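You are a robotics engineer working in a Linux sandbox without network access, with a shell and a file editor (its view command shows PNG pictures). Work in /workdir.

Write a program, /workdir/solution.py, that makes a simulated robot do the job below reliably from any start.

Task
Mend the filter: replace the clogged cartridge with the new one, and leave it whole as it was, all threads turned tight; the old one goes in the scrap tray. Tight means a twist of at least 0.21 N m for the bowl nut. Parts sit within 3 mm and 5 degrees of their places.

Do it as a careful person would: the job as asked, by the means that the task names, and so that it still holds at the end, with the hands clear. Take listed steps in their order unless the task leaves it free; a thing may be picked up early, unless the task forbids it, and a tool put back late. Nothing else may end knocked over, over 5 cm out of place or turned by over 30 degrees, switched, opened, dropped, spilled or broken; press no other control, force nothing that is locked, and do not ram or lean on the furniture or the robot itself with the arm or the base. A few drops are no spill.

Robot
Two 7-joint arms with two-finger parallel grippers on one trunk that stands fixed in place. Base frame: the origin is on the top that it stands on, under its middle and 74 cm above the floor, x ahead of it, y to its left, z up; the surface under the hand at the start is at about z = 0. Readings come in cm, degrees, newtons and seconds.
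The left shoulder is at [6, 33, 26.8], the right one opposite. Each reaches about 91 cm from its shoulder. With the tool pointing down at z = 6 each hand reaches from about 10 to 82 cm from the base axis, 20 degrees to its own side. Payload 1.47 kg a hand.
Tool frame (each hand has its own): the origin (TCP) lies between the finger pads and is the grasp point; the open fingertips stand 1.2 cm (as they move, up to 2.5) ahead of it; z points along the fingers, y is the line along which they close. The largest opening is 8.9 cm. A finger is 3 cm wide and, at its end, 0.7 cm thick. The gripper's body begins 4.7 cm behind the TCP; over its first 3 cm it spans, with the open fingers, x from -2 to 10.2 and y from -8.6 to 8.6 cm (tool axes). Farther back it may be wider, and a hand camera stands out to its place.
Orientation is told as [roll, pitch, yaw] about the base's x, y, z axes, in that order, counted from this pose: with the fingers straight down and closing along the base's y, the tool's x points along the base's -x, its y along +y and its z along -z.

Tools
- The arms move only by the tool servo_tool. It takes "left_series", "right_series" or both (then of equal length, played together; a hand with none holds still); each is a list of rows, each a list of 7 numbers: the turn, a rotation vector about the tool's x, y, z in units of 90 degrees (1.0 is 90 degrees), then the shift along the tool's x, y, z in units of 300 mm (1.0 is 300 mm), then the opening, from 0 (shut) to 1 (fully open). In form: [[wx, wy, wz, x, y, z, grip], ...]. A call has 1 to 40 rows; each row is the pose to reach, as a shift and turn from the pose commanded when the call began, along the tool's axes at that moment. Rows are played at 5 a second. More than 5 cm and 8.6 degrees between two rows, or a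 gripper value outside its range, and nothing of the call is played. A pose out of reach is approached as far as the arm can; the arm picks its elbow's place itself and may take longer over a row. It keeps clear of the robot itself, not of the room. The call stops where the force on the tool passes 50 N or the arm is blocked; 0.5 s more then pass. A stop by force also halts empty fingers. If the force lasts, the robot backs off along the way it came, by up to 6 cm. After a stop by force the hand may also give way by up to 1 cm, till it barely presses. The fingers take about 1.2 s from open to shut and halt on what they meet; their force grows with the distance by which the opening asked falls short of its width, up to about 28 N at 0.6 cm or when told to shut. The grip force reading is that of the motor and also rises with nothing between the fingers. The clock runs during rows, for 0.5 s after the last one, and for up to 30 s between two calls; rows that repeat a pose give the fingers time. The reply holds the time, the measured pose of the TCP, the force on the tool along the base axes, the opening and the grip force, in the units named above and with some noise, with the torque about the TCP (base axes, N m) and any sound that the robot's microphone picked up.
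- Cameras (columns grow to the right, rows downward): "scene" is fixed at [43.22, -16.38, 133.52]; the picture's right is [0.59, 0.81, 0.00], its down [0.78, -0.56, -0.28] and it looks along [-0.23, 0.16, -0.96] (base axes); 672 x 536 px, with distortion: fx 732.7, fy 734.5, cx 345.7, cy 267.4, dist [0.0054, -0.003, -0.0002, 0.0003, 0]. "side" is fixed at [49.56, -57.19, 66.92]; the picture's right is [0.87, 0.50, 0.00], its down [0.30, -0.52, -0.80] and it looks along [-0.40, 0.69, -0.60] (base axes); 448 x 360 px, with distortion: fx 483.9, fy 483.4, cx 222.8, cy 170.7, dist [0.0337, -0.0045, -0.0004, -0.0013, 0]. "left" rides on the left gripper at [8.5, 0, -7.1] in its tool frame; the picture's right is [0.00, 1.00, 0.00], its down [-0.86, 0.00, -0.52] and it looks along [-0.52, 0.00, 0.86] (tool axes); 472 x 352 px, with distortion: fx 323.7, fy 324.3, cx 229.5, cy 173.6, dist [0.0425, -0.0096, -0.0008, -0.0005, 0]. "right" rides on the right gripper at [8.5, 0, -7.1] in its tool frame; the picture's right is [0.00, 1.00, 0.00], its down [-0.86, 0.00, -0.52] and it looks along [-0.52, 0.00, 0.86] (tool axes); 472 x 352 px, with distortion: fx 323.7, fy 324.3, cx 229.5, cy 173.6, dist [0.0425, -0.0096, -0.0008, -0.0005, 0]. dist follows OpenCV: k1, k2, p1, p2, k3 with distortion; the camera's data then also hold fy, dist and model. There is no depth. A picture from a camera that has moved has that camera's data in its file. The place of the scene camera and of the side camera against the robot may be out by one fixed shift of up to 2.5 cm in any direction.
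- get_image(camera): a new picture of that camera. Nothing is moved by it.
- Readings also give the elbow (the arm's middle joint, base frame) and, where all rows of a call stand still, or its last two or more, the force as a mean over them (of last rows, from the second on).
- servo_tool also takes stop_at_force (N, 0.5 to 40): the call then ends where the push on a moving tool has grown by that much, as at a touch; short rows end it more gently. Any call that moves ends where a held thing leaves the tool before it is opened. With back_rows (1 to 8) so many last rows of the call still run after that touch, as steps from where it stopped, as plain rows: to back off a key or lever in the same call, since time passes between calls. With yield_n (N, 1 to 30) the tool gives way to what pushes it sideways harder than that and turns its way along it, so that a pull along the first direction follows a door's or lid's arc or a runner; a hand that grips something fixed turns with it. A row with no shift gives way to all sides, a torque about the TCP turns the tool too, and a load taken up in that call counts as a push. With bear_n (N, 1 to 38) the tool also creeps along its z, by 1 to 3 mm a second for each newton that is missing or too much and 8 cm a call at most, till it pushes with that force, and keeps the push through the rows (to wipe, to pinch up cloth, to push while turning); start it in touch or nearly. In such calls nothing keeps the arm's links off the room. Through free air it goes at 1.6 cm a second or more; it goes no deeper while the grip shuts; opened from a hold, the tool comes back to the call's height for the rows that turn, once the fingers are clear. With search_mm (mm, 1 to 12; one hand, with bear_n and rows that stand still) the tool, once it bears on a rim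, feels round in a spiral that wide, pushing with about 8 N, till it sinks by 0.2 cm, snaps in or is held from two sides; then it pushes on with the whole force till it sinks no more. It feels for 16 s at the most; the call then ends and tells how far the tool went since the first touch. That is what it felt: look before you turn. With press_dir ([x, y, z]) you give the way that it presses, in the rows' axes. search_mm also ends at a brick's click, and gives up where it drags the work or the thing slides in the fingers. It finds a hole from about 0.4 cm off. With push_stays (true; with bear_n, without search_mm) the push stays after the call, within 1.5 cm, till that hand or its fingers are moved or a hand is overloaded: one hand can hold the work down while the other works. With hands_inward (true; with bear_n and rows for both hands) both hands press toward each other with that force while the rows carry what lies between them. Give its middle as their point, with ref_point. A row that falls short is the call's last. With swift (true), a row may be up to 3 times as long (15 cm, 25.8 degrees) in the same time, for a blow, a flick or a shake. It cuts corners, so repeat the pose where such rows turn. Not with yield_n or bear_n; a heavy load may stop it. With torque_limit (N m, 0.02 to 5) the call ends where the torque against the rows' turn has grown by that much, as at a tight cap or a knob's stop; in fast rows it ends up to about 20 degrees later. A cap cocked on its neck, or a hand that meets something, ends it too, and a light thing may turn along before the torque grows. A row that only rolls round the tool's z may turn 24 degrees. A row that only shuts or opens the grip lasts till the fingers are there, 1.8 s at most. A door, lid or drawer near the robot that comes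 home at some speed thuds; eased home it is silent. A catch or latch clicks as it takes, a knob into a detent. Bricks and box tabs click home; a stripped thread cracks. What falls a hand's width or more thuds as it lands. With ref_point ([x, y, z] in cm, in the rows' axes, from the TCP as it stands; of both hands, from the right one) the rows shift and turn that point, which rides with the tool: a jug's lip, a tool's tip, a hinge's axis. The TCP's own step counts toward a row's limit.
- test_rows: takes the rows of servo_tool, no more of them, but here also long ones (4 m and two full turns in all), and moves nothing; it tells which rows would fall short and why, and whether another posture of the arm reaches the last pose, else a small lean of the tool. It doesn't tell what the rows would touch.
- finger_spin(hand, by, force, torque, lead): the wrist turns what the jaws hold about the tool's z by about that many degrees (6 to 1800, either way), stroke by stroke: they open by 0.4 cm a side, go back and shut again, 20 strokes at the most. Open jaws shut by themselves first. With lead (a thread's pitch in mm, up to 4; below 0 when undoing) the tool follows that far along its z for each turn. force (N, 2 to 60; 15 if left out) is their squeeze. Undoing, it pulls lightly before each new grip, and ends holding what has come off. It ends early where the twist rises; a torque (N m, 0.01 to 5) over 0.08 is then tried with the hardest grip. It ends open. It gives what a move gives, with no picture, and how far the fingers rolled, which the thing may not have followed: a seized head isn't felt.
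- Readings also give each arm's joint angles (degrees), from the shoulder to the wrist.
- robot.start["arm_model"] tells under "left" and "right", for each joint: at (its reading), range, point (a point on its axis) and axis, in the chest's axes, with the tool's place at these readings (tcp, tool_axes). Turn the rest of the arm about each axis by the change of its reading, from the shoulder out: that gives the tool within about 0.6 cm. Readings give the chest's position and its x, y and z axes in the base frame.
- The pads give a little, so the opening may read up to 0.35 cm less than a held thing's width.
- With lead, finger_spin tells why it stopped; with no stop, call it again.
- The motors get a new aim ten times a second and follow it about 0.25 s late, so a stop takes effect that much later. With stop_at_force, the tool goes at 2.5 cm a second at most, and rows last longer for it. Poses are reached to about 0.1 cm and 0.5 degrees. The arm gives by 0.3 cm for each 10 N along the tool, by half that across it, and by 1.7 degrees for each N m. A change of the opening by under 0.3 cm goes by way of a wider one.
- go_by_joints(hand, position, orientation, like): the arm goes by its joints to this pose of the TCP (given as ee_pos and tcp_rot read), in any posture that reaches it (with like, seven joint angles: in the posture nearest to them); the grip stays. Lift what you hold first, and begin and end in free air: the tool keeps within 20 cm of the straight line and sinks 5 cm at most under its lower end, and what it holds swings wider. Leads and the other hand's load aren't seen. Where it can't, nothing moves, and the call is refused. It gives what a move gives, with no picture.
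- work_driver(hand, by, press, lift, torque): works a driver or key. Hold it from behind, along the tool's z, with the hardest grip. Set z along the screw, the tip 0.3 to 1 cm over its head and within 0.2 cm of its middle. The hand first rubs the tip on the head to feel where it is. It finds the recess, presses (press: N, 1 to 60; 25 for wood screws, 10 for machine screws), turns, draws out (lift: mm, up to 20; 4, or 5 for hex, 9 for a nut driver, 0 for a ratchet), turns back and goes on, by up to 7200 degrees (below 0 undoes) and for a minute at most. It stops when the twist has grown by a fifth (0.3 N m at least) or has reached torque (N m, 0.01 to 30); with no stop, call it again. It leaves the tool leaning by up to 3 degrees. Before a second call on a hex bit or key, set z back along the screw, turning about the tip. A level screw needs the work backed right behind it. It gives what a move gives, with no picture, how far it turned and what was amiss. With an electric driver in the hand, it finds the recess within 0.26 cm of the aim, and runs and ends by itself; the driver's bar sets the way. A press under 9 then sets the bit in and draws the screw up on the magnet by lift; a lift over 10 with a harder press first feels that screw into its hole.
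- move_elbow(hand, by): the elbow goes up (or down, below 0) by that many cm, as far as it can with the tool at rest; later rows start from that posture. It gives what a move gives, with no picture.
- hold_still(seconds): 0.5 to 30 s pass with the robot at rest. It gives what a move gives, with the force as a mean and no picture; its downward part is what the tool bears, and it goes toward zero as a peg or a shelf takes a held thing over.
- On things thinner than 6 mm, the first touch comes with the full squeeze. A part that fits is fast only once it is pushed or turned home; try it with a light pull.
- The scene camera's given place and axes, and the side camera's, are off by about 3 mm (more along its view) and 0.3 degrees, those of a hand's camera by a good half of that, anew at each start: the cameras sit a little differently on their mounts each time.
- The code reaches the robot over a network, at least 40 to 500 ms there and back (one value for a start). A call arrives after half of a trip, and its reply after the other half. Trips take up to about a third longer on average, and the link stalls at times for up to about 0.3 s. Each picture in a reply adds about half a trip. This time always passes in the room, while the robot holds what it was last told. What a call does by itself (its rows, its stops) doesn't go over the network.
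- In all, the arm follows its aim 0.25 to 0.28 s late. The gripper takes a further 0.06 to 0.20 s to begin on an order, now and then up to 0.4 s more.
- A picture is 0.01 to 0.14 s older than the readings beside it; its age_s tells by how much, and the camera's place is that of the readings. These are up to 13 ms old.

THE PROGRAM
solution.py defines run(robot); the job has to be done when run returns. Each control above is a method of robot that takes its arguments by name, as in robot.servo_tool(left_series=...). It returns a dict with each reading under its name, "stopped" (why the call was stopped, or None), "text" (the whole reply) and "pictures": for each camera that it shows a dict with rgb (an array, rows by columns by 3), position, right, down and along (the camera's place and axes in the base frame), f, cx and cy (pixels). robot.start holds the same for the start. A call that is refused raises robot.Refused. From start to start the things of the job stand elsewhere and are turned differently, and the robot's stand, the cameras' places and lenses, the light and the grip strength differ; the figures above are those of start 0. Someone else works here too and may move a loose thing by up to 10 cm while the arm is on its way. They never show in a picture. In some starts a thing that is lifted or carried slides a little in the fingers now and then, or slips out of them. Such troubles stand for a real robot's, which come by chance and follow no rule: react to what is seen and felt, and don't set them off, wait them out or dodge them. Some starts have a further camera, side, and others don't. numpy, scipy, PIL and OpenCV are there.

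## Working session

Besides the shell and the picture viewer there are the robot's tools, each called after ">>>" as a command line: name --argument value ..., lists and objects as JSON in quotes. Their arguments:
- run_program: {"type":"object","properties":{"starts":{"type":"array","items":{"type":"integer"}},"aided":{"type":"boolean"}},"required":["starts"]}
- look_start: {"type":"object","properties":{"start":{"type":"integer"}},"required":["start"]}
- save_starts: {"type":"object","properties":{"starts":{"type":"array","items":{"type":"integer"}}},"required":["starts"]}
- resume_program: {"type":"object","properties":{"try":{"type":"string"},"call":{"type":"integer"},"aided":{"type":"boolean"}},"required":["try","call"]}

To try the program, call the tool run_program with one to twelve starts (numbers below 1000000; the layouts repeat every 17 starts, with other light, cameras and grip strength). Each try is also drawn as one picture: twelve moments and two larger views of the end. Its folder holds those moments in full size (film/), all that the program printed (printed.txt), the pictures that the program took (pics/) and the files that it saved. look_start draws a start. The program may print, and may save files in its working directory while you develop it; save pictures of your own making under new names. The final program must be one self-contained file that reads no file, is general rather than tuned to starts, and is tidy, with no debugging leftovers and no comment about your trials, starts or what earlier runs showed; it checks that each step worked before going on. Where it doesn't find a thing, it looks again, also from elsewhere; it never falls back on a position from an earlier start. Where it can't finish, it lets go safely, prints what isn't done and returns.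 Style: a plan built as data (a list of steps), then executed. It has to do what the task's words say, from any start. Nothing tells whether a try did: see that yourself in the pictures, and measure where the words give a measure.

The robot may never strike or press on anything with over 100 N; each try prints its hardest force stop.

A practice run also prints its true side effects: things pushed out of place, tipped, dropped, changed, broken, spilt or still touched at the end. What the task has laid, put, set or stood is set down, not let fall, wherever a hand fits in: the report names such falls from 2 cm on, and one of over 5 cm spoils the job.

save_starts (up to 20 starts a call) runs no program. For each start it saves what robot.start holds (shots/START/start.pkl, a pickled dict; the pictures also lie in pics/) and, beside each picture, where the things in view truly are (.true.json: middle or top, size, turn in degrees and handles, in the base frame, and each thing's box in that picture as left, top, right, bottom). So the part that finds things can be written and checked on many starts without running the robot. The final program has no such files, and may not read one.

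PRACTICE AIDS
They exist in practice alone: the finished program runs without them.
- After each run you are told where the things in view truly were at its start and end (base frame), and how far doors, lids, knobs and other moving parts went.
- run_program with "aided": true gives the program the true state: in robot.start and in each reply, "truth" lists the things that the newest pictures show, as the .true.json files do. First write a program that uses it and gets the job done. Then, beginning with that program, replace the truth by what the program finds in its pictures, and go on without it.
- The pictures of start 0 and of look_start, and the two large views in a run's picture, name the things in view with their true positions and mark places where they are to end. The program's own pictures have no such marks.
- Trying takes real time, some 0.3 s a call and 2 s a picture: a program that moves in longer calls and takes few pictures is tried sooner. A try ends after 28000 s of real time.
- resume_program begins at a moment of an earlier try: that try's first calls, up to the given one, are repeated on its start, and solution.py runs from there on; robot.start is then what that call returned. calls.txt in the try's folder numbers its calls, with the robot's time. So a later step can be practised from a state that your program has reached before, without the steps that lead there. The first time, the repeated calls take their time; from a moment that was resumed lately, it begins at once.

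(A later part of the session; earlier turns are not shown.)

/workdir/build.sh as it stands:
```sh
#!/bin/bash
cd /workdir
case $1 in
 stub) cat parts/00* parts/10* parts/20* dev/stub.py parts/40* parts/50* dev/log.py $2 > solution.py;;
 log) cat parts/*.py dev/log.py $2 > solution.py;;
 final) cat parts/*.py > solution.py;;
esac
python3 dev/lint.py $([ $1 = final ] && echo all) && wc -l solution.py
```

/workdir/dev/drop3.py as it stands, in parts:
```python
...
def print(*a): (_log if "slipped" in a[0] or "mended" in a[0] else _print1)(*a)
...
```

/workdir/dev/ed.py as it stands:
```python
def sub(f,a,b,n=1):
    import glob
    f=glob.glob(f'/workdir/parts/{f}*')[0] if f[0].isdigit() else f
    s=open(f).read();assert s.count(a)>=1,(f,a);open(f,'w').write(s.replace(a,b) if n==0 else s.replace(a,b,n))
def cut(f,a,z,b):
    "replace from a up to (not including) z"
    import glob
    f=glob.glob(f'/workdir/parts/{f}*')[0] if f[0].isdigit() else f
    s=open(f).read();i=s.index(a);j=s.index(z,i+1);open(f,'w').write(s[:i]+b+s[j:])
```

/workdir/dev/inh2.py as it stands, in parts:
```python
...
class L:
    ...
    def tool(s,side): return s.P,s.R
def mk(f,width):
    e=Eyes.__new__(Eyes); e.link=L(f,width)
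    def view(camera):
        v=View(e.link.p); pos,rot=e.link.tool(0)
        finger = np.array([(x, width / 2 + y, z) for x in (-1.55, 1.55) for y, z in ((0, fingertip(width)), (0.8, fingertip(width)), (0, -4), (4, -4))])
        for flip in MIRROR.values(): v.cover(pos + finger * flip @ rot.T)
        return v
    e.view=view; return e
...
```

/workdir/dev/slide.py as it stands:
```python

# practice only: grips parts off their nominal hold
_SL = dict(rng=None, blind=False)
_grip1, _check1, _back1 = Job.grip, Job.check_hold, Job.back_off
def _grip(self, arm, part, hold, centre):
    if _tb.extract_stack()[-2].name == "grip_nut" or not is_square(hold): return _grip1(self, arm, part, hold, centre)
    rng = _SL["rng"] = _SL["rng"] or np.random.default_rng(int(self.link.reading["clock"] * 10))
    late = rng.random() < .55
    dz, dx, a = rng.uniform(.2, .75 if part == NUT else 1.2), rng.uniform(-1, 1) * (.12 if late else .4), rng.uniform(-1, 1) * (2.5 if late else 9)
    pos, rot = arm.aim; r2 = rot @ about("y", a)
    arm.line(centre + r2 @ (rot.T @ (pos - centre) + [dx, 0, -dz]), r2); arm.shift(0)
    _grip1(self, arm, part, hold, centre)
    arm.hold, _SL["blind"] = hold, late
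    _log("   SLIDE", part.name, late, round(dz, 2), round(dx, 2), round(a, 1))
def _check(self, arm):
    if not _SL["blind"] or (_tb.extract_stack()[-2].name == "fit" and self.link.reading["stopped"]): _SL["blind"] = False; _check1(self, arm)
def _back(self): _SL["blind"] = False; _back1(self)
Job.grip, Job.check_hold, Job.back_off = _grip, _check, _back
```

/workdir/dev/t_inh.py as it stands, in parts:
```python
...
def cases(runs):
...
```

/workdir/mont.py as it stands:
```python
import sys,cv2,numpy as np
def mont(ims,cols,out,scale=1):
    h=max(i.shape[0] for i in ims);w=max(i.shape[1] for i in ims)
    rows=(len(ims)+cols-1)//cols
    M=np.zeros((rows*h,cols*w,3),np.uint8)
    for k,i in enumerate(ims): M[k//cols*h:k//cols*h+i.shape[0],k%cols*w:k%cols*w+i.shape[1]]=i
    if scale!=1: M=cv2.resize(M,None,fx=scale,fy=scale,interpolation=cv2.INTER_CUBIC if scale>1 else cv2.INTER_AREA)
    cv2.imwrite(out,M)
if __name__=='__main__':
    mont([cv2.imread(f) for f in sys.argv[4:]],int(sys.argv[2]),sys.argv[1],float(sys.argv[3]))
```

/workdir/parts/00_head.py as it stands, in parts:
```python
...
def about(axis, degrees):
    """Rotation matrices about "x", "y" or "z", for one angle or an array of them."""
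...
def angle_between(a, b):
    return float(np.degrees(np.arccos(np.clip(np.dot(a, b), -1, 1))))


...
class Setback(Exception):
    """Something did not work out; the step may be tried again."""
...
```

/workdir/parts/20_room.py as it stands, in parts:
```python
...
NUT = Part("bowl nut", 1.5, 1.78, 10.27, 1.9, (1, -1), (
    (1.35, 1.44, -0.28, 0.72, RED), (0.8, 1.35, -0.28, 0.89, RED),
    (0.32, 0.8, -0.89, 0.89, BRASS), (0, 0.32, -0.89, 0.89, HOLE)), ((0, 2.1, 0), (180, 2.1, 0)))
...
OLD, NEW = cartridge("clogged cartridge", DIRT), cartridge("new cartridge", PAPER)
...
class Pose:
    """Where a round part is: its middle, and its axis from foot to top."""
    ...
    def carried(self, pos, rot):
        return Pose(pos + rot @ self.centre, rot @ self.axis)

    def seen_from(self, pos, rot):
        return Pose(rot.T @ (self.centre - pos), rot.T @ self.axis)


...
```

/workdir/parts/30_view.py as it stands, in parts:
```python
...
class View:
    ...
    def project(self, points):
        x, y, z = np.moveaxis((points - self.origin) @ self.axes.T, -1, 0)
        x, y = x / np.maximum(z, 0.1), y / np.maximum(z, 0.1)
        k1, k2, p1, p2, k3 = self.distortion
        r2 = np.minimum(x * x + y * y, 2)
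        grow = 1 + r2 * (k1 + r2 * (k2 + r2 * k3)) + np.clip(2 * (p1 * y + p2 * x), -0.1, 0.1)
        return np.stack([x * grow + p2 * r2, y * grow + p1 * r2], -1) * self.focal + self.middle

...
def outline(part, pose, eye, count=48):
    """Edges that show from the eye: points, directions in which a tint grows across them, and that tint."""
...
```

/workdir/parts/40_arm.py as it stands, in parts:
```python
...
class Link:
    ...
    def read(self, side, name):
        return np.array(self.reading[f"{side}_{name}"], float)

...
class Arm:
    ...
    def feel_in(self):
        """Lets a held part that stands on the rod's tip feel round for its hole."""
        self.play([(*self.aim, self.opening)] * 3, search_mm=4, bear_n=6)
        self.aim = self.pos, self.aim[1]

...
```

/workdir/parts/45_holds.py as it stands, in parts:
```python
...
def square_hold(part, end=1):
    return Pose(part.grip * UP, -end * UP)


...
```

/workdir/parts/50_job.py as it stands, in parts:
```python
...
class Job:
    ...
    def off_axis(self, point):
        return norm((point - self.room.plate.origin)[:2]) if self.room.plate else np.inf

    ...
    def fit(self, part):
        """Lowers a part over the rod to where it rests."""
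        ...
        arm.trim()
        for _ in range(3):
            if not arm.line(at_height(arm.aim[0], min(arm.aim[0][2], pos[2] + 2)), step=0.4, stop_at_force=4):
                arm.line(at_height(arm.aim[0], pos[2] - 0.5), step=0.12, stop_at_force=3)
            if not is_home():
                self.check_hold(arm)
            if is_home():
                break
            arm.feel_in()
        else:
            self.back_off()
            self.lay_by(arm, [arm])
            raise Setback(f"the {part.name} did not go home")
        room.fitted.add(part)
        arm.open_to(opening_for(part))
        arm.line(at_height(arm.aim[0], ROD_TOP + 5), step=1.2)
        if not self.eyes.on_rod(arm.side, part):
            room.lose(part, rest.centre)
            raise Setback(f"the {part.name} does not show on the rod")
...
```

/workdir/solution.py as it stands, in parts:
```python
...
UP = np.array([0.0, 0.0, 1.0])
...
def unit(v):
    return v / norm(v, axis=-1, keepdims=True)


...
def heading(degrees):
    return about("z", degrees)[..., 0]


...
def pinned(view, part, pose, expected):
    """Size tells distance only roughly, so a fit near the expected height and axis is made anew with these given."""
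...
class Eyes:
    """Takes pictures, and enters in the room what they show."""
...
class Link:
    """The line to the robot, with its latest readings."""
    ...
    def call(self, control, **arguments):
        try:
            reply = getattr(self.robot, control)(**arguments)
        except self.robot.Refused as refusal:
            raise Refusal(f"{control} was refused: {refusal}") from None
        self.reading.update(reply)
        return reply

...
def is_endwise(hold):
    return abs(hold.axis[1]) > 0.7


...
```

View /workdir/v/a.png

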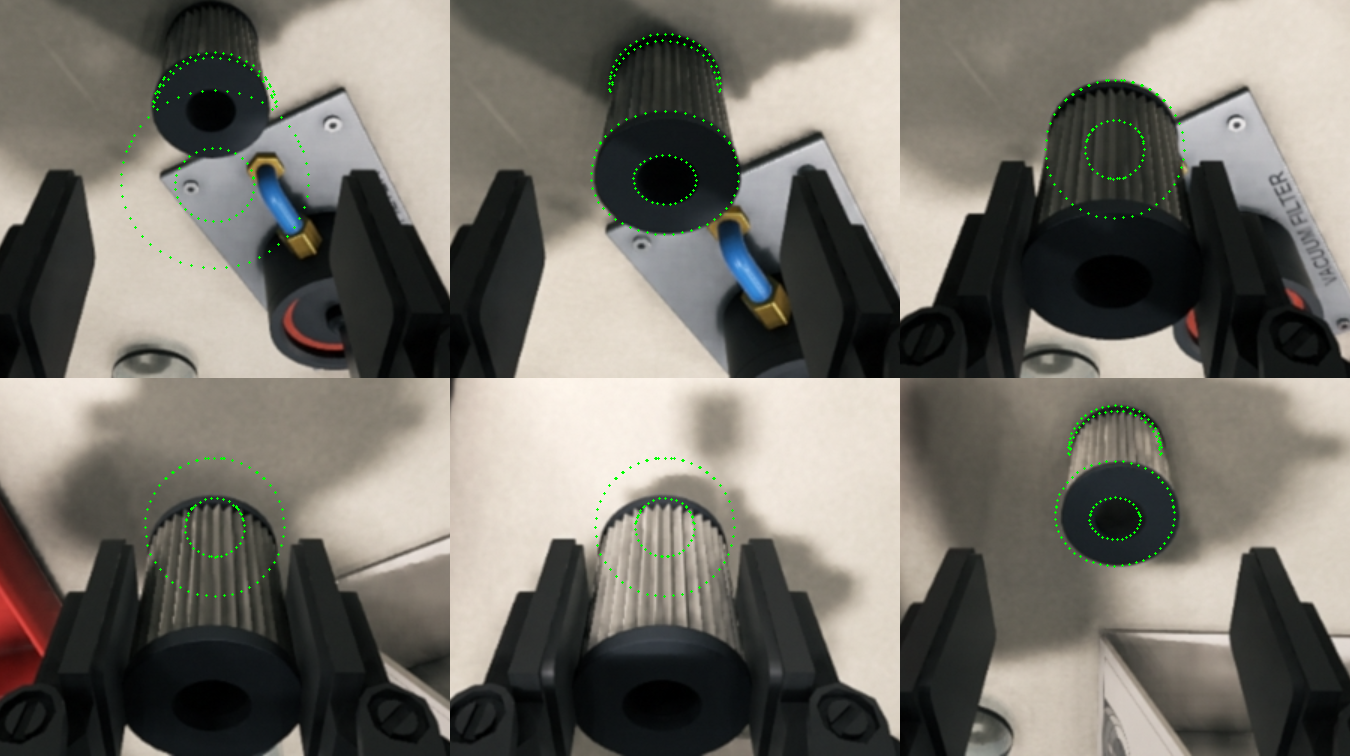

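```bash
cd /workdir/runs/041_start1116; sed -n 230,256p calls.txt | tr '\n' ';'; echo; cd pics; cut -c1-170 277_right.json; echo; cut -c1-170 287_right.json; echo; python3 /workdir/dev/inh2.py NEW 267_right.png 277_right.png 287_right.png
```

```text
230 328.4 s servo_tool;231 330.3 s servo_tool;232 333.7 s servo_tool;233 333.8 s get_image;234 334.1 s get_image;235 339.4 s go_by_joints;236 341.1 s go_by_joints;237 342.3 s go_by_joints;238 343.5 s go_by_joints;239 345.5 s go_by_joints;240 347.6 s go_by_joints;241 349.4 s go_by_joints;242 349.6 s get_image;243 351.8 s servo_tool;244 355.4 s servo_tool;245 358.0 s hold_still;246 361.7 s servo_tool;247 361.8 s get_image;248 366.6 s go_by_joints;249 368.1 s go_by_joints;250 369.2 s go_by_joints;251 369.3 s get_image;252 371.5 s servo_tool;253 374.7 s servo_tool;254 377.0 s servo_tool;255 379.2 s servo_tool;256 381.0 s servo_tool;
{"position": [44.27, 2.3, 19.59], "right": [0.9655, -0.2602, -0.0014], "down": [-0.222, -0.8267, 0.517], "along": [-0.1358, -0.4988, -0.856], "f": 323.7, "cx": 229.5, "cy

{"position": [40.83, -1.87, 21.89], "right": [0.9655, 0.2604, 0.0016], "down": [0.2577, -0.9563, 0.1383], "along": [0.0376, -0.1332, -0.9904], "f": 323.7, "cx": 229.5, "c

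67_right.png 0.88 [-0.03 -0.06  2.74] [-0.  0. -1.] -> (array([-0.04, -0.  ,  2.75]), array([ 0.,  0., -1.]))
77_right.png 0.11 [-0.09  0.21  2.63] [-0.02 -0.06 -1.  ] -> (array([-0.95, -0.  ,  2.33]), array([ 0.05,  0.  , -1.  ]))
87_right.png 0.13 [-0.2   0.12  2.68] [ 0.12 -0.03 -0.99] -> (array([-1.08, -0.  ,  2.27]), array([ 0.05, -0.  , -1.  ]))
```

View /workdir/v/a.png

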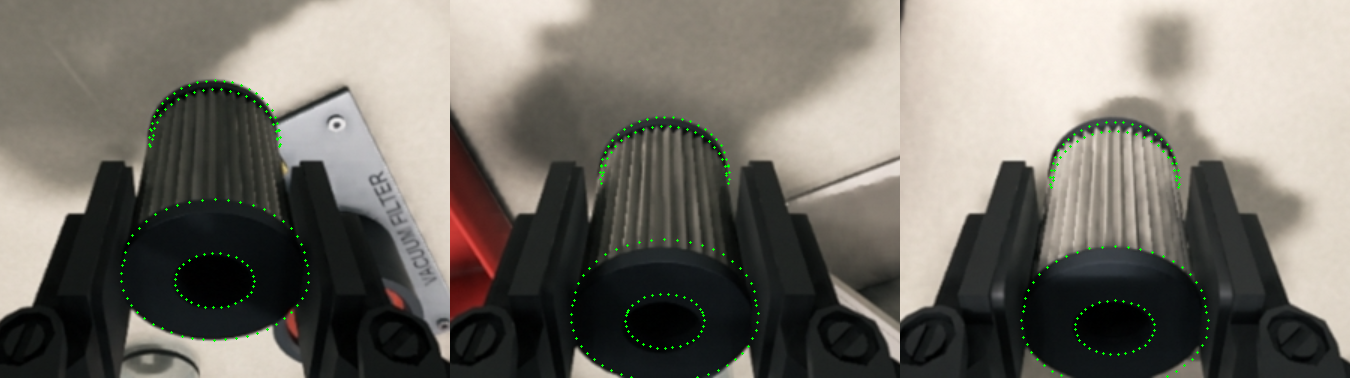

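```bash
cd /workdir && cat > dev/inh3.py <<'E'
__name__='x'
exec(open('/workdir/dev/inh2.py').read())
part=NEW;hold=square_hold(part);ims=[]
for f in sys.argv[1:]:
    e=mk(f,3.9);v=e.view(0);t=e.link.tool(0);res=[]
    for x in (-1.4,-.7,0,.7):
      for z in (0,.8,1.6):
        for sw in (-40,-30,-20,-10,0,10,20):
            q,p=fit(v,part,Pose(hold.centre+(x,0,z),about('y',sw)@hold.axis).carried(*t),(.5,.5,8),.6);p=p.seen_from(*t)
            res.append((q,p,(x,z,sw)))
    res.sort(key=lambda r:-r[0]);shown=[]
    for q,p,g in res:
        if all(norm(p.centre-s.centre)>.2 or angle_between(p.axis,s.axis)>4 for s in shown) and len(shown)<3:
            shown.append(p);print(f[-13:],round(q,2),p.centre,p.axis,g)
            im=cv2.resize((255*(cv2.imread(f)/255)**.55).astype(np.uint8),None,fx=2.5,fy=2.5,interpolation=cv2.INTER_CUBIC)
            for u in v.project(outline(part,p.carried(*t),v.origin)[0]): cv2.circle(im,tuple(np.round(u*2.5+.75).astype(int)),1,(0,255,0),-1)
            ims.append(im[400:,360:790])
mont(ims,3,'/workdir/v/a.png')
E
python3 dev/inh3.py runs/041_start1116/pics/{277,287}_right.png
```

```text
277_right.png 0.83 [-1.   -0.07  2.29] [ 0.02  0.   -1.  ] (-1.4, 0, 0)
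277_right.png 0.62 [-1.28 -0.07  2.54] [-0.07  0.   -1.  ] (-1.4, 0, 10)
277_right.png 0.48 [-1.93 -0.06  3.46] [-0.16 -0.   -0.99] (-1.4, 0.8, 20)
287_right.png 0.86 [-0.99 -0.06  2.29] [ 0.02  0.   -1.  ] (-1.4, 0, 0)
287_right.png 0.53 [-1.36 -0.06  2.52] [-0.13 -0.   -0.99] (-1.4, 0, 10)
287_right.png 0.46 [-0.8  -0.04  2.37] [ 0.13  0.01 -0.99] (-0.7, 0, 0)
```

View /workdir/v/a.png

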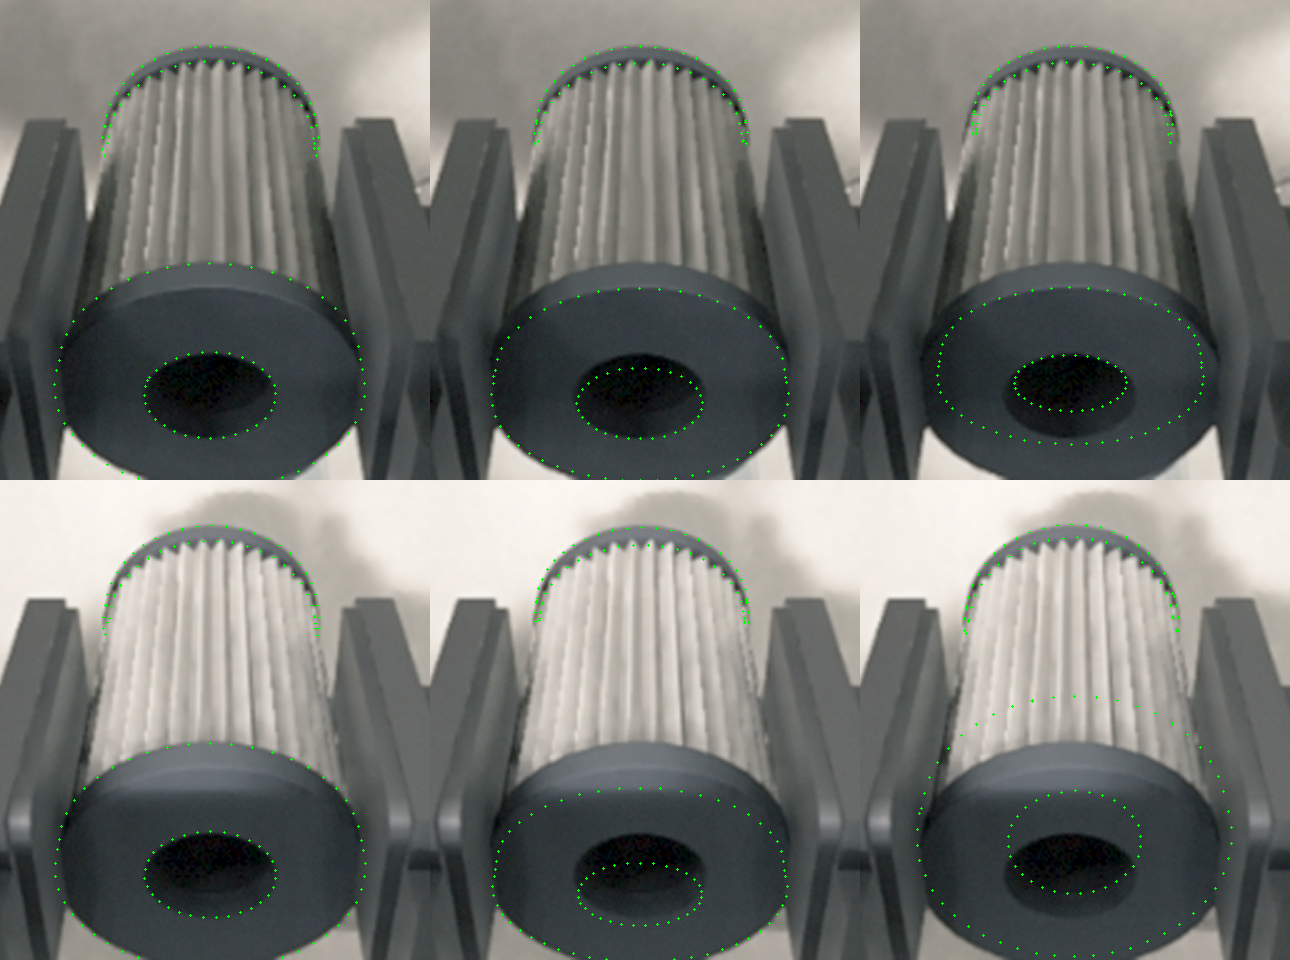

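```bash
cd /workdir && cat parts/*.py > solution.py && cat >> solution.py <<'E'

def run(robot):
    link = Link(robot)
    print([link.reading["right_" + k] for k in ("ee_pos", "tcp_rot", "wrist_force", "grip_width", "finger_force", "joint angles")])
    r = link.call("get_image", camera="right")
    for t in r["truth"]:
        if t["name"][:3] == "new": print(np.round(Pose(np.array(t["centre"]), UP).seen_from(*link.tool("right")).centre, 2), t["tilt"])
E
cd runs/041_start1116/pics; python3 /workdir/mont.py /workdir/v/a.png 2 0.9 268_scene.png 283_scene.png
```

```text
(no output)
```

>>> resume_program --try "041_start1116" --call 241 --aided true

```text
start 1116: the program ran to its end; ended at 349 s after 1 calls; force stops 0; side effects: vf new is still touched; picture: runs/042_start1116/film.png
truly, at the start (base frame, cm): new cartridge middle [23.2, -44.1, 2.8], turned 162.0 degrees; filter bowl middle [24.0, -30.0, 7.2], turned -90.0 degrees; bowl nut middle [24.0, -30.0, 11.2], turned -90.0 degrees; clogged cartridge middle [24.0, -30.0, 6.8], turned -90.0 degrees; scrap top [25.0, -8.0, 0.4], turned -90.0 degrees; scrap tray middle [25.0, -8.0, 1.8], turned -90.0 degrees; vacuum filter leaflet middle [58.1, -34.7, 13.3], turned -77.0 degrees
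truly, at the end (base frame, cm): new cartridge middle [41.7, -6.9, 10.2], turned 0.0 degrees; filter bowl middle [38.1, -26.0, 3.2], turned -90.0 degrees; bowl nut middle [10.0, -15.9, 0.9], turned -18.0 degrees; clogged cartridge middle [25.1, -7.9, 3.2], turned -95.0 degrees; scrap top [25.0, -8.0, 0.4], turned -90.0 degrees; scrap tray middle [25.0, -8.0, 1.8], turned -90.0 degrees; vacuum filter leaflet middle [58.1, -34.7, 13.3], turned -77.0 degrees; box of nitrile gloves middle [68.0, 27.5, 3.3], turned -15.0 degrees
[[41.96, -5.94, 12.53], [0.2, 0.1, -105.1], [0.0, 0.1, 0.2], 3.85, 26.4, [55.0, 4.5, -18.2, 130.1, 1.9, 45.4, -39.3]]
[-1.   -0.01  2.33] 1
```

View /workdir/v/a.png

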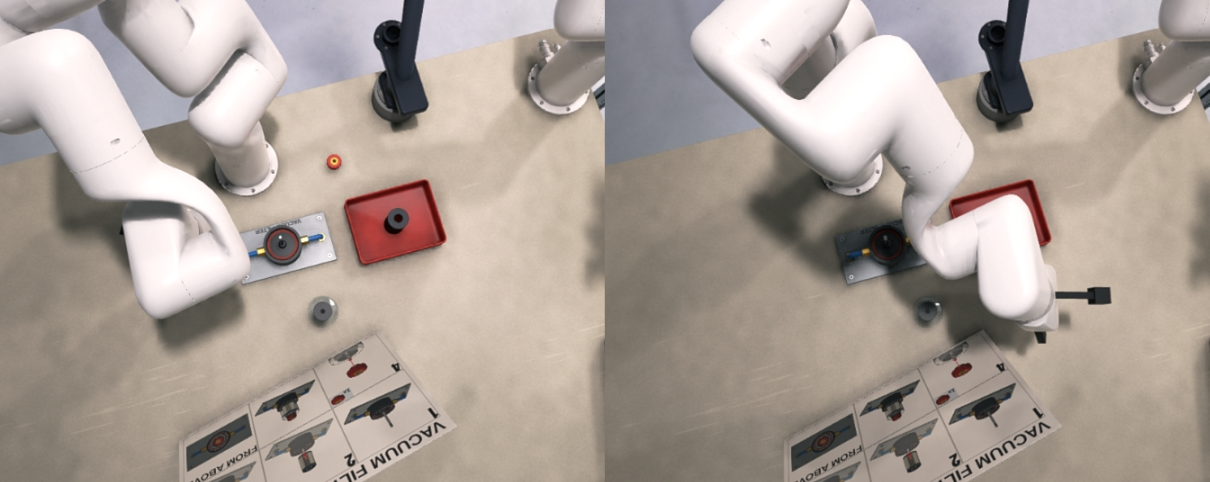

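>>> resume_program --try "041_start1116" --call 238 --aided true

```text
start 1116: the program ran to its end; ended at 344 s after 1 calls; force stops 0; side effects: vf new is still touched; picture: runs/043_start1116/film.png
truly, at the start (base frame, cm): new cartridge middle [23.2, -44.1, 2.8], turned 162.0 degrees; filter bowl middle [24.0, -30.0, 7.2], turned -90.0 degrees; bowl nut middle [24.0, -30.0, 11.2], turned -90.0 degrees; clogged cartridge middle [24.0, -30.0, 6.8], turned -90.0 degrees; scrap top [25.0, -8.0, 0.4], turned -90.0 degrees; scrap tray middle [25.0, -8.0, 1.8], turned -90.0 degrees; vacuum filter leaflet middle [58.1, -34.7, 13.3], turned -77.0 degrees
truly, at the end (base frame, cm): new cartridge middle [65.1, -32.4, 35.7], turned -83.0 degrees; filter bowl middle [38.1, -26.0, 3.2], turned -90.0 degrees; bowl nut middle [10.0, -15.9, 0.9], turned -18.0 degrees; clogged cartridge middle [25.1, -7.9, 3.2], turned -95.0 degrees; vacuum filter leaflet middle [58.1, -34.7, 13.3], turned -77.0 degrees
[[63.76, -33.44, 37.36], [-49.2, 43.9, 138.7], [-0.3, 0.2, -0.3], 3.85, 26.6, [43.5, -13.2, -39.3, 127.0, 66.9, 8.0, -42.0]]
[-0.92 -0.01  2.19] 58
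```

>>> resume_program --try "041_start1116" --call 236 --aided true

```text
start 1116: the program ran to its end; ended at 341 s after 1 calls; force stops 0; side effects: vf new is still touched; picture: runs/044_start1116/film.png
truly, at the start (base frame, cm): new cartridge middle [23.2, -44.1, 2.8], turned 162.0 degrees; filter bowl middle [24.0, -30.0, 7.2], turned -90.0 degrees; bowl nut middle [24.0, -30.0, 11.2], turned -90.0 degrees; clogged cartridge middle [24.0, -30.0, 6.8], turned -90.0 degrees; scrap top [25.0, -8.0, 0.4], turned -90.0 degrees; scrap tray middle [25.0, -8.0, 1.8], turned -90.0 degrees; vacuum filter leaflet middle [58.1, -34.7, 13.3], turned -77.0 degrees
truly, at the end (base frame, cm): new cartridge middle [56.7, -57.3, 32.6], turned -127.0 degrees; filter bowl middle [38.1, -26.0, 3.2], turned -90.0 degrees; bowl nut middle [10.0, -15.9, 0.9], turned -18.0 degrees; clogged cartridge middle [25.1, -7.9, 3.2], turned -95.0 degrees; vacuum filter leaflet middle [58.1, -34.7, 13.3], turned -77.0 degrees
[[54.67, -57.42, 34.09], [-58.1, 27.3, 92.1], [0.0, 0.1, 0.1], 3.85, 26.6, [36.1, -21.5, -49.7, 130.7, 91.1, -9.5, -45.9]]
[-0.72  0.03  2.41] 60
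```

>>> resume_program --try "041_start1116" --call 235 --aided true

```text
start 1116: the program ran to its end; ended at 340 s after 1 calls; force stops 0; side effects: vf new is still touched; picture: runs/045_start1116/film.png
truly, at the start (base frame, cm): new cartridge middle [23.2, -44.1, 2.8], turned 162.0 degrees; filter bowl middle [24.0, -30.0, 7.2], turned -90.0 degrees; bowl nut middle [24.0, -30.0, 11.2], turned -90.0 degrees; clogged cartridge middle [24.0, -30.0, 6.8], turned -90.0 degrees; scrap top [25.0, -8.0, 0.4], turned -90.0 degrees; scrap tray middle [25.0, -8.0, 1.8], turned -90.0 degrees; vacuum filter leaflet middle [58.1, -34.7, 13.3], turned -77.0 degrees
truly, at the end (base frame, cm): new cartridge middle [42.2, -56.3, 17.7], turned -172.0 degrees; filter bowl middle [38.1, -26.0, 3.2], turned -90.0 degrees; bowl nut middle [10.0, -15.9, 0.9], turned -18.0 degrees; clogged cartridge middle [25.1, -7.9, 3.2], turned -95.0 degrees; vacuum filter leaflet middle [58.1, -34.7, 13.3], turned -77.0 degrees
[[40.73, -55.54, 19.88], [-35.4, 9.2, 74.4], [0.1, -0.2, 0.0], 3.85, 26.7, [39.5, -26.2, -53.6, 141.2, 118.2, -30.6, -46.8]]
[-0.03  0.01  2.82] 36
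```

```bash
cd /workdir && cp dev/final_v3.py solution.py && cat > dev/t_inh4.py <<'E'
__name__='x'
exec(open('dev/t_inh.py').read())
from types import SimpleNamespace as NS
def new(self, side, part, hold, pen=0.12):
    def worth(found):
        return found[0] - pen * norm(found[1].centre - expected.centre)
    view, tool = self.view(side), self.link.tool(side)
    expected = hold.carried(*tool)
    quality, pose = fit(view, part, expected, (0.5, 0.5, 8), 0.8)
    if quality < 0.6 or norm(pose.centre - expected.centre) > 0.25:
        guesses = [Pose(hold.centre + (x, 0, z), about("y", swing) @ hold.axis).carried(*tool)
                   for x, z, swing in product(np.linspace(-1.2, 1.2, 5), (-0.8, 0, 0.8, 1.6), (-20, 0, 20))]
        fits = sorted([(quality, pose)] + [fit(view, part, guess, (0.5, 0.5, 8), 0.6) for guess in guesses], key=worth)[-4:]
        quality, pose = max(fits + [fit(view, part, pose, (0.5, 0.5, 8), 0.6) for _, pose in fits], key=worth)
    if quality < 0.3:
        return None
    unmoved = pinned(view, part, pose, expected)
    slide = max(norm(unmoved.centre - expected.centre), abs(pose.centre[2] - expected.centre[2]))
    hold = (unmoved if slide < 0.25 else pose).seen_from(*tool)
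    return Pose(hold.centre * [1, 0, 1], unit(hold.axis * ([0, 1, 0] if is_endwise(hold) else [1, 0, 1])))
rng=np.random.default_rng(1);R={}
amp=float(sys.argv[1]);T={}
for d,v,part,t in cases(['024','025','028','029','032']):
    e=Eyes.__new__(Eyes);e.link=NS(tool=lambda s:tool(d));e.view=lambda s:v
    a,m,sw=rng.uniform(0,360),amp*rng.uniform(.25,1.3),amp*rng.uniform(-12,12)
    h0=Pose(square_hold(part).centre+m*heading(a)[[0,2,1]],about('y',sw)@-UP)
    for name,f in (('old',Eyes.in_hand),('new',new)):
        t0=time.time();h=f(e,'x',part,h0) or h0;T[name]=max(T.get(name,0),time.time()-t0)
        R.setdefault((part.name,name),[]).append([norm((h.centre-t.centre)[[0,2]]),abs(np.degrees(h.axis[0]))])
for k in sorted(R):
    a=np.array(R[k]);print(amp,k,len(a),'bad',((a[:,0]>.4)|(a[:,1]>6)).sum(),'very',((a[:,0]>.8)|(a[:,1]>12)).sum(),'max',a.max(0))
print(T)
E
export OMP_NUM_THREADS=1 OPENBLAS_NUM_THREADS=1; (python3 dev/t_inh4.py 0 > v/o0.txt 2>&1 &); timeout 560 python3 dev/t_inh4.py 1 > v/o1.txt 2>&1; cat v/o0.txt v/o1.txt
```

```text
0.0 ('bowl nut', 'new') 112 bad 0 very 0 max [0.38 3.62]
0.0 ('bowl nut', 'old') 112 bad 0 very 0 max [0.38 1.06]
0.0 ('clogged cartridge', 'new') 45 bad 0 very 0 max [0.24 0.  ]
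0.0 ('clogged cartridge', 'old') 45 bad 0 very 0 max [0.24 0.  ]
0.0 ('filter bowl', 'new') 113 bad 0 very 0 max [0.26 1.72]
0.0 ('filter bowl', 'old') 113 bad 0 very 0 max [0.26 1.72]
0.0 ('new cartridge', 'new') 62 bad 0 very 0 max [0.2 0. ]
0.0 ('new cartridge', 'old') 62 bad 0 very 0 max [0.2 0. ]
{'old': 1.4608123302459717, 'new': 2.70632266998291}
```

```bash
cd /workdir; export OMP_NUM_THREADS=1 OPENBLAS_NUM_THREADS=1; python3 dev/t_inh4.py 1 > v/o1.txt 2>&1; cat v/o1.txt
```

```text
1.0 ('bowl nut', 'new') 112 bad 3 very 1 max [ 0.92 28.37]
1.0 ('bowl nut', 'old') 112 bad 33 very 11 max [ 1.54 27.74]
1.0 ('clogged cartridge', 'new') 45 bad 0 very 0 max [0.14 0.68]
1.0 ('clogged cartridge', 'old') 45 bad 5 very 5 max [ 1.23 26.11]
1.0 ('filter bowl', 'new') 113 bad 0 very 0 max [0.29 3.5 ]
1.0 ('filter bowl', 'old') 113 bad 3 very 3 max [1.3  7.62]
1.0 ('new cartridge', 'new') 62 bad 0 very 0 max [0.32 2.32]
1.0 ('new cartridge', 'old') 62 bad 12 very 9 max [ 1.35 24.41]
{'old': 1.1543304920196533, 'new': 2.5620851516723633}
```

```bash
cd /workdir && python3 - <<'E'
exec(open('dev/ed.py').read())
cut('35','''        view, tool = self.view(side), self.link.tool(side)
        expected''','''        if quality < 0.3:
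            return None
        unmoved''','''        def worth(found):
            return found[0] - 0.12 * norm(found[1].centre - expected.centre)

        view, tool = self.view(side), self.link.tool(side)
        expected, slack = hold.carried(*tool), (0.5, 0.5, 8)
        quality, pose = fit(view, part, expected, slack, 0.8)
        if quality < 0.6 or norm(pose.centre - expected.centre) > 0.25:
            guesses = [Pose(hold.centre + (x, 0, z), about("y", swing) @ hold.axis).carried(*tool)
                       for x, z, swing in product((-1.2, -0.6, 0, 0.6, 1.2), (-0.8, 0, 0.8, 1.6), (-20, 0, 20))]
            fits = sorted([(quality, pose)] + [fit(view, part, guess, slack, 0.6) for guess in guesses], key=worth)
            quality, pose = max(fits + [fit(view, part, pose, slack, 0.6) for _, pose in fits[-4:]], key=worth)
''')
sub('50','''                break
            arm.feel_in()
''','''                break
            if self.off_axis(arm.hold.carried(*arm.aim).centre) > 0.5:
                raise Setback(f"the {part.name} slid in the fingers")
            arm.feel_in()
''')
sub('dev/slide.py','rng.uniform(.2, .75 if part == NUT else 1.2), rng.uniform(-1, 1) * (.12 if late else .4), rng.uniform(-1, 1) * (2.5 if late else 9)','rng.uniform(*((0, .6) if part == NUT else (-.7, .9))), rng.uniform(-1, 1) * (.9 if part == NUT else 1.1), rng.uniform(-1, 1) * (3 if late else 7)')
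E
./build.sh log dev/slide.py; cd runs/041_start1116/pics;  python3 /workdir/dev/inh2.py NEW 267_right.png 277_right.png 287_right.png
```

```text
1915 solution.py
67_right.png 0.88 [-0.03 -0.06  2.74] [-0.  0. -1.] -> (array([-0.04, -0.  ,  2.75]), array([ 0.,  0., -1.]))
77_right.png 0.11 [-0.09  0.21  2.63] [-0.02 -0.06 -1.  ] -> (array([-1.  , -0.  ,  2.29]), array([ 0.02,  0.  , -1.  ]))
87_right.png 0.13 [-0.2   0.12  2.68] [ 0.12 -0.03 -0.99] -> (array([-0.99, -0.  ,  2.3 ]), array([ 0.02, -0.  , -1.  ]))
```

>>> run_program --starts '[536,537,538,539,540,541,542,543]' --aided true

```text
start 536: the program ran to its end; ended at 717 s after 423 calls; force stops 0; side effects: none; picture: runs/046_start536/film.png
truly, at the start (base frame, cm): new cartridge middle [24.7, 25.8, 2.8], turned 0.0 degrees; filter bowl middle [16.0, 20.0, 7.2], turned 90.0 degrees; bowl nut middle [16.0, 20.0, 11.2], turned 90.0 degrees; clogged cartridge middle [16.0, 20.0, 6.8], turned 90.0 degrees; scrap top [15.0, -2.0, 0.4], turned 90.0 degrees; scrap tray middle [15.0, -2.0, 1.8], turned 90.0 degrees
truly, at the end (base frame, cm): new cartridge middle [16.0, 20.1, 6.8], turned 10.0 degrees; filter bowl middle [16.0, 20.1, 7.2], turned 65.0 degrees; bowl nut middle [16.0, 20.0, 11.2], turned 147.0 degrees; clogged cartridge middle [15.3, -2.2, 3.2], turned 34.0 degrees; scrap top [15.0, -2.0, 0.4], turned 90.0 degrees; scrap tray middle [15.0, -2.0, 1.8], turned 90.0 degrees
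Trying to fit the new cartridge: the new cartridge slid in the fingers.
Trying to fit the bowl: the filter bowl slid in the fingers.
The bowl nut took a twist of 0.38 N m.
The filter is mended, and the clogged cartridge is in the scrap tray.

start 537: the program ran to its end; ended at 581 s after 410 calls; force stops 0; side effects: none; picture: runs/046_start537/film.png
truly, at the start (base frame, cm): new cartridge middle [32.9, 4.0, 2.8], turned 108.0 degrees; filter bowl middle [45.0, 11.0, 7.2], turned 180.0 degrees; bowl nut middle [45.0, 11.0, 11.2], turned 180.0 degrees; clogged cartridge middle [45.0, 11.0, 6.8], turned 180.0 degrees; scrap top [67.0, 10.0, 0.4], turned 180.0 degrees; vacuum filter leaflet middle [56.8, -13.4, 13.3], turned -173.0 degrees
truly, at the end (base frame, cm): new cartridge middle [45.1, 11.0, 6.8], turned 95.0 degrees; filter bowl middle [45.0, 11.0, 7.2], turned -174.0 degrees; bowl nut middle [45.0, 11.0, 11.2], turned 174.0 degrees; clogged cartridge middle [68.2, 10.5, 3.2], turned -160.0 degrees; scrap top [67.0, 10.0, 0.4], turned 180.0 degrees
The bowl nut took a twist of 0.47 N m.
The filter is mended, and the clogged cartridge is in the scrap tray.

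start 538: the program ran to its end; ended at 599 s after 416 calls; force stops 0; side effects: none; picture: runs/046_start538/film.png
truly, at the start (base frame, cm): new cartridge middle [23.2, -44.1, 2.8], turned 162.0 degrees; filter bowl middle [24.0, -30.0, 7.2], turned -90.0 degrees; bowl nut middle [24.0, -30.0, 11.2], turned -90.0 degrees; clogged cartridge middle [24.0, -30.0, 6.8], turned -90.0 degrees; scrap top [25.0, -8.0, 0.4], turned -90.0 degrees; vacuum filter leaflet middle [58.1, -34.7, 13.3], turned -77.0 degrees; scrap tray middle [25.0, -8.0, 1.8], turned -90.0 degrees
truly, at the end (base frame, cm): new cartridge middle [24.0, -30.1, 6.8], turned 93.0 degrees; filter bowl middle [24.1, -30.0, 7.2], turned -89.0 degrees; bowl nut middle [24.0, -30.0, 11.2], turned -136.0 degrees; clogged cartridge middle [25.6, -7.6, 3.2], turned -75.0 degrees; scrap top [25.0, -8.0, 0.4], turned -90.0 degrees
The bowl nut took a twist of 0.39 N m.
The filter is mended, and the clogged cartridge is in the scrap tray.

start 539: the program ran to its end; ended at 781 s after 550 calls; force stops 0; side effects: none; picture: runs/046_start539/film.png
truly, at the start (base frame, cm): new cartridge middle [2.0, -17.4, 2.8], turned -26.0 degrees; filter bowl middle [9.0, -5.0, 7.2], turned -90.0 degrees; bowl nut middle [9.0, -5.0, 11.2], turned -90.0 degrees; clogged cartridge middle [9.0, -5.0, 6.8], turned -90.0 degrees; scrap top [10.0, 17.0, 0.4], turned -90.0 degrees; vacuum filter leaflet middle [40.9, -9.6, 13.3], turned -107.0 degrees; torch middle [53.0, -62.5, 2.2], turned -35.0 degrees
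truly, at the end (base frame, cm): new cartridge middle [9.0, -5.1, 6.8], turned -45.0 degrees; filter bowl middle [9.0, -5.1, 7.2], turned -60.0 degrees; bowl nut middle [9.0, -5.0, 11.2], turned 47.0 degrees; clogged cartridge middle [10.1, 16.9, 3.2], turned 101.0 degrees; scrap top [10.0, 17.0, 0.4], turned -90.0 degrees; scrap tray middle [10.0, 17.0, 1.8], turned -90.0 degrees; vacuum filter leaflet middle [40.9, -9.6, 13.3], turned -107.0 degrees
Trying to fit the new cartridge: the new cartridge does not show on the rod.
Trying to fit the bowl: the filter bowl slid in the fingers.
The bowl nut took a twist of 0.36 N m.
The filter is mended, and the clogged cartridge is in the scrap tray.

start 540: the program ran to its end; ended at 632 s after 423 calls; force stops 0; side effects: none; picture: runs/046_start540/film.png
truly, at the start (base frame, cm): new cartridge middle [30.0, 24.1, 2.8], turned 134.0 degrees; filter bowl middle [16.0, 10.0, 7.2], turned 90.0 degrees; bowl nut middle [16.0, 10.0, 11.2], turned 90.0 degrees; clogged cartridge middle [16.0, 10.0, 6.8], turned 90.0 degrees; scrap top [15.0, -12.0, 0.4], turned 90.0 degrees
truly, at the end (base frame, cm): new cartridge middle [16.1, 9.9, 6.8], turned 99.0 degrees; filter bowl middle [15.9, 10.0, 7.2], turned 93.0 degrees; bowl nut middle [16.0, 10.0, 11.2], turned 123.0 degrees; clogged cartridge middle [14.4, -12.1, 3.2], turned 60.0 degrees; scrap top [15.0, -12.0, 0.4], turned 90.0 degrees
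Trying to fit the new cartridge: the new cartridge slid in the fingers.
Trying to fit the bowl: the filter bowl slid in the fingers.
The bowl nut took a twist of 0.36 N m.
The filter is mended, and the clogged cartridge is in the scrap tray.

start 541: the program ran to its end; ended at 681 s after 445 calls; force stops 0; side effects: none; picture: runs/046_start541/film.png
truly, at the start (base frame, cm): new cartridge middle [19.8, -44.4, 2.8], turned -165.0 degrees; filter bowl middle [19.0, -25.0, 7.2], turned -90.0 degrees; bowl nut middle [19.0, -25.0, 11.2], turned -90.0 degrees; clogged cartridge middle [19.0, -25.0, 6.8], turned -90.0 degrees; scrap top [20.0, -3.0, 0.4], turned -90.0 degrees; vacuum filter leaflet middle [46.0, -33.4, 13.3], turned -92.0 degrees; scrap tray middle [20.0, -3.0, 1.8], turned -90.0 degrees
truly, at the end (base frame, cm): new cartridge middle [19.0, -25.0, 6.8], turned 5.0 degrees; filter bowl middle [19.0, -25.0, 7.2], turned -83.0 degrees; bowl nut middle [19.0, -25.0, 11.2], turned -108.0 degrees; clogged cartridge middle [19.8, -2.9, 3.2], turned -75.0 degrees; scrap top [20.0, -3.0, 0.4], turned -90.0 degrees
The bowl nut took a twist of 0.42 N m.
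The filter is mended, and the clogged cartridge is in the scrap tray.

start 542: the program ran to its end; ended at 669 s after 451 calls; force stops 0; side effects: none; picture: runs/046_start542/film.png
truly, at the start (base frame, cm): new cartridge middle [35.8, 20.6, 2.8], turned 31.0 degrees; filter bowl middle [45.0, 11.0, 7.2], turned 180.0 degrees; bowl nut middle [45.0, 11.0, 11.2], turned 180.0 degrees; clogged cartridge middle [45.0, 11.0, 6.8], turned 180.0 degrees; scrap top [67.0, 10.0, 0.4], turned 180.0 degrees; vacuum filter leaflet middle [40.2, -13.9, 13.3], turned 176.0 degrees; scrap tray middle [67.0, 10.0, 1.8], turned 180.0 degrees
truly, at the end (base frame, cm): new cartridge middle [45.0, 11.0, 6.8], turned 6.0 degrees; filter bowl middle [44.9, 10.9, 7.2], turned 174.0 degrees; bowl nut middle [45.0, 11.0, 11.2], turned -162.0 degrees; clogged cartridge middle [67.1, 10.2, 3.2], turned -150.0 degrees; scrap top [67.0, 10.0, 0.4], turned 180.0 degrees; vacuum filter leaflet middle [40.2, -13.9, 13.3], turned 176.0 degrees
Trying to lift off the bowl and set it aside: something is in the way of the filter bowl.
Trying to fit the new cartridge: the new cartridge slid in the fingers.
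The bowl nut took a twist of 0.39 N m.
The filter is mended, and the clogged cartridge is in the scrap tray.

start 543: the program ran to its end; ended at 633 s after 449 calls; force stops 0; side effects: none; picture: runs/046_start543/film.png
truly, at the start (base frame, cm): new cartridge middle [26.6, -54.4, 2.8], turned 100.0 degrees; filter bowl middle [19.0, -25.0, 7.2], turned -90.0 degrees; bowl nut middle [19.0, -25.0, 11.2], turned -90.0 degrees; clogged cartridge middle [19.0, -25.0, 6.8], turned -90.0 degrees; scrap top [20.0, -3.0, 0.4], turned -90.0 degrees; vacuum filter leaflet middle [46.0, -19.2, 13.3], turned -86.0 degrees; scrap tray middle [20.0, -3.0, 1.8], turned -90.0 degrees
truly, at the end (base frame, cm): new cartridge middle [18.9, -25.0, 6.8], turned 174.0 degrees; filter bowl middle [19.1, -25.1, 7.2], turned -63.0 degrees; bowl nut middle [19.0, -25.0, 11.2], turned -73.0 degrees; clogged cartridge middle [20.8, -2.5, 3.2], turned -79.0 degrees; scrap top [20.0, -3.0, 0.4], turned -90.0 degrees
Trying to fit the new cartridge: the new cartridge slid in the fingers.
The bowl nut took a twist of 0.38 N m.
The filter is mended, and the clogged cartridge is in the scrap tray.
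```

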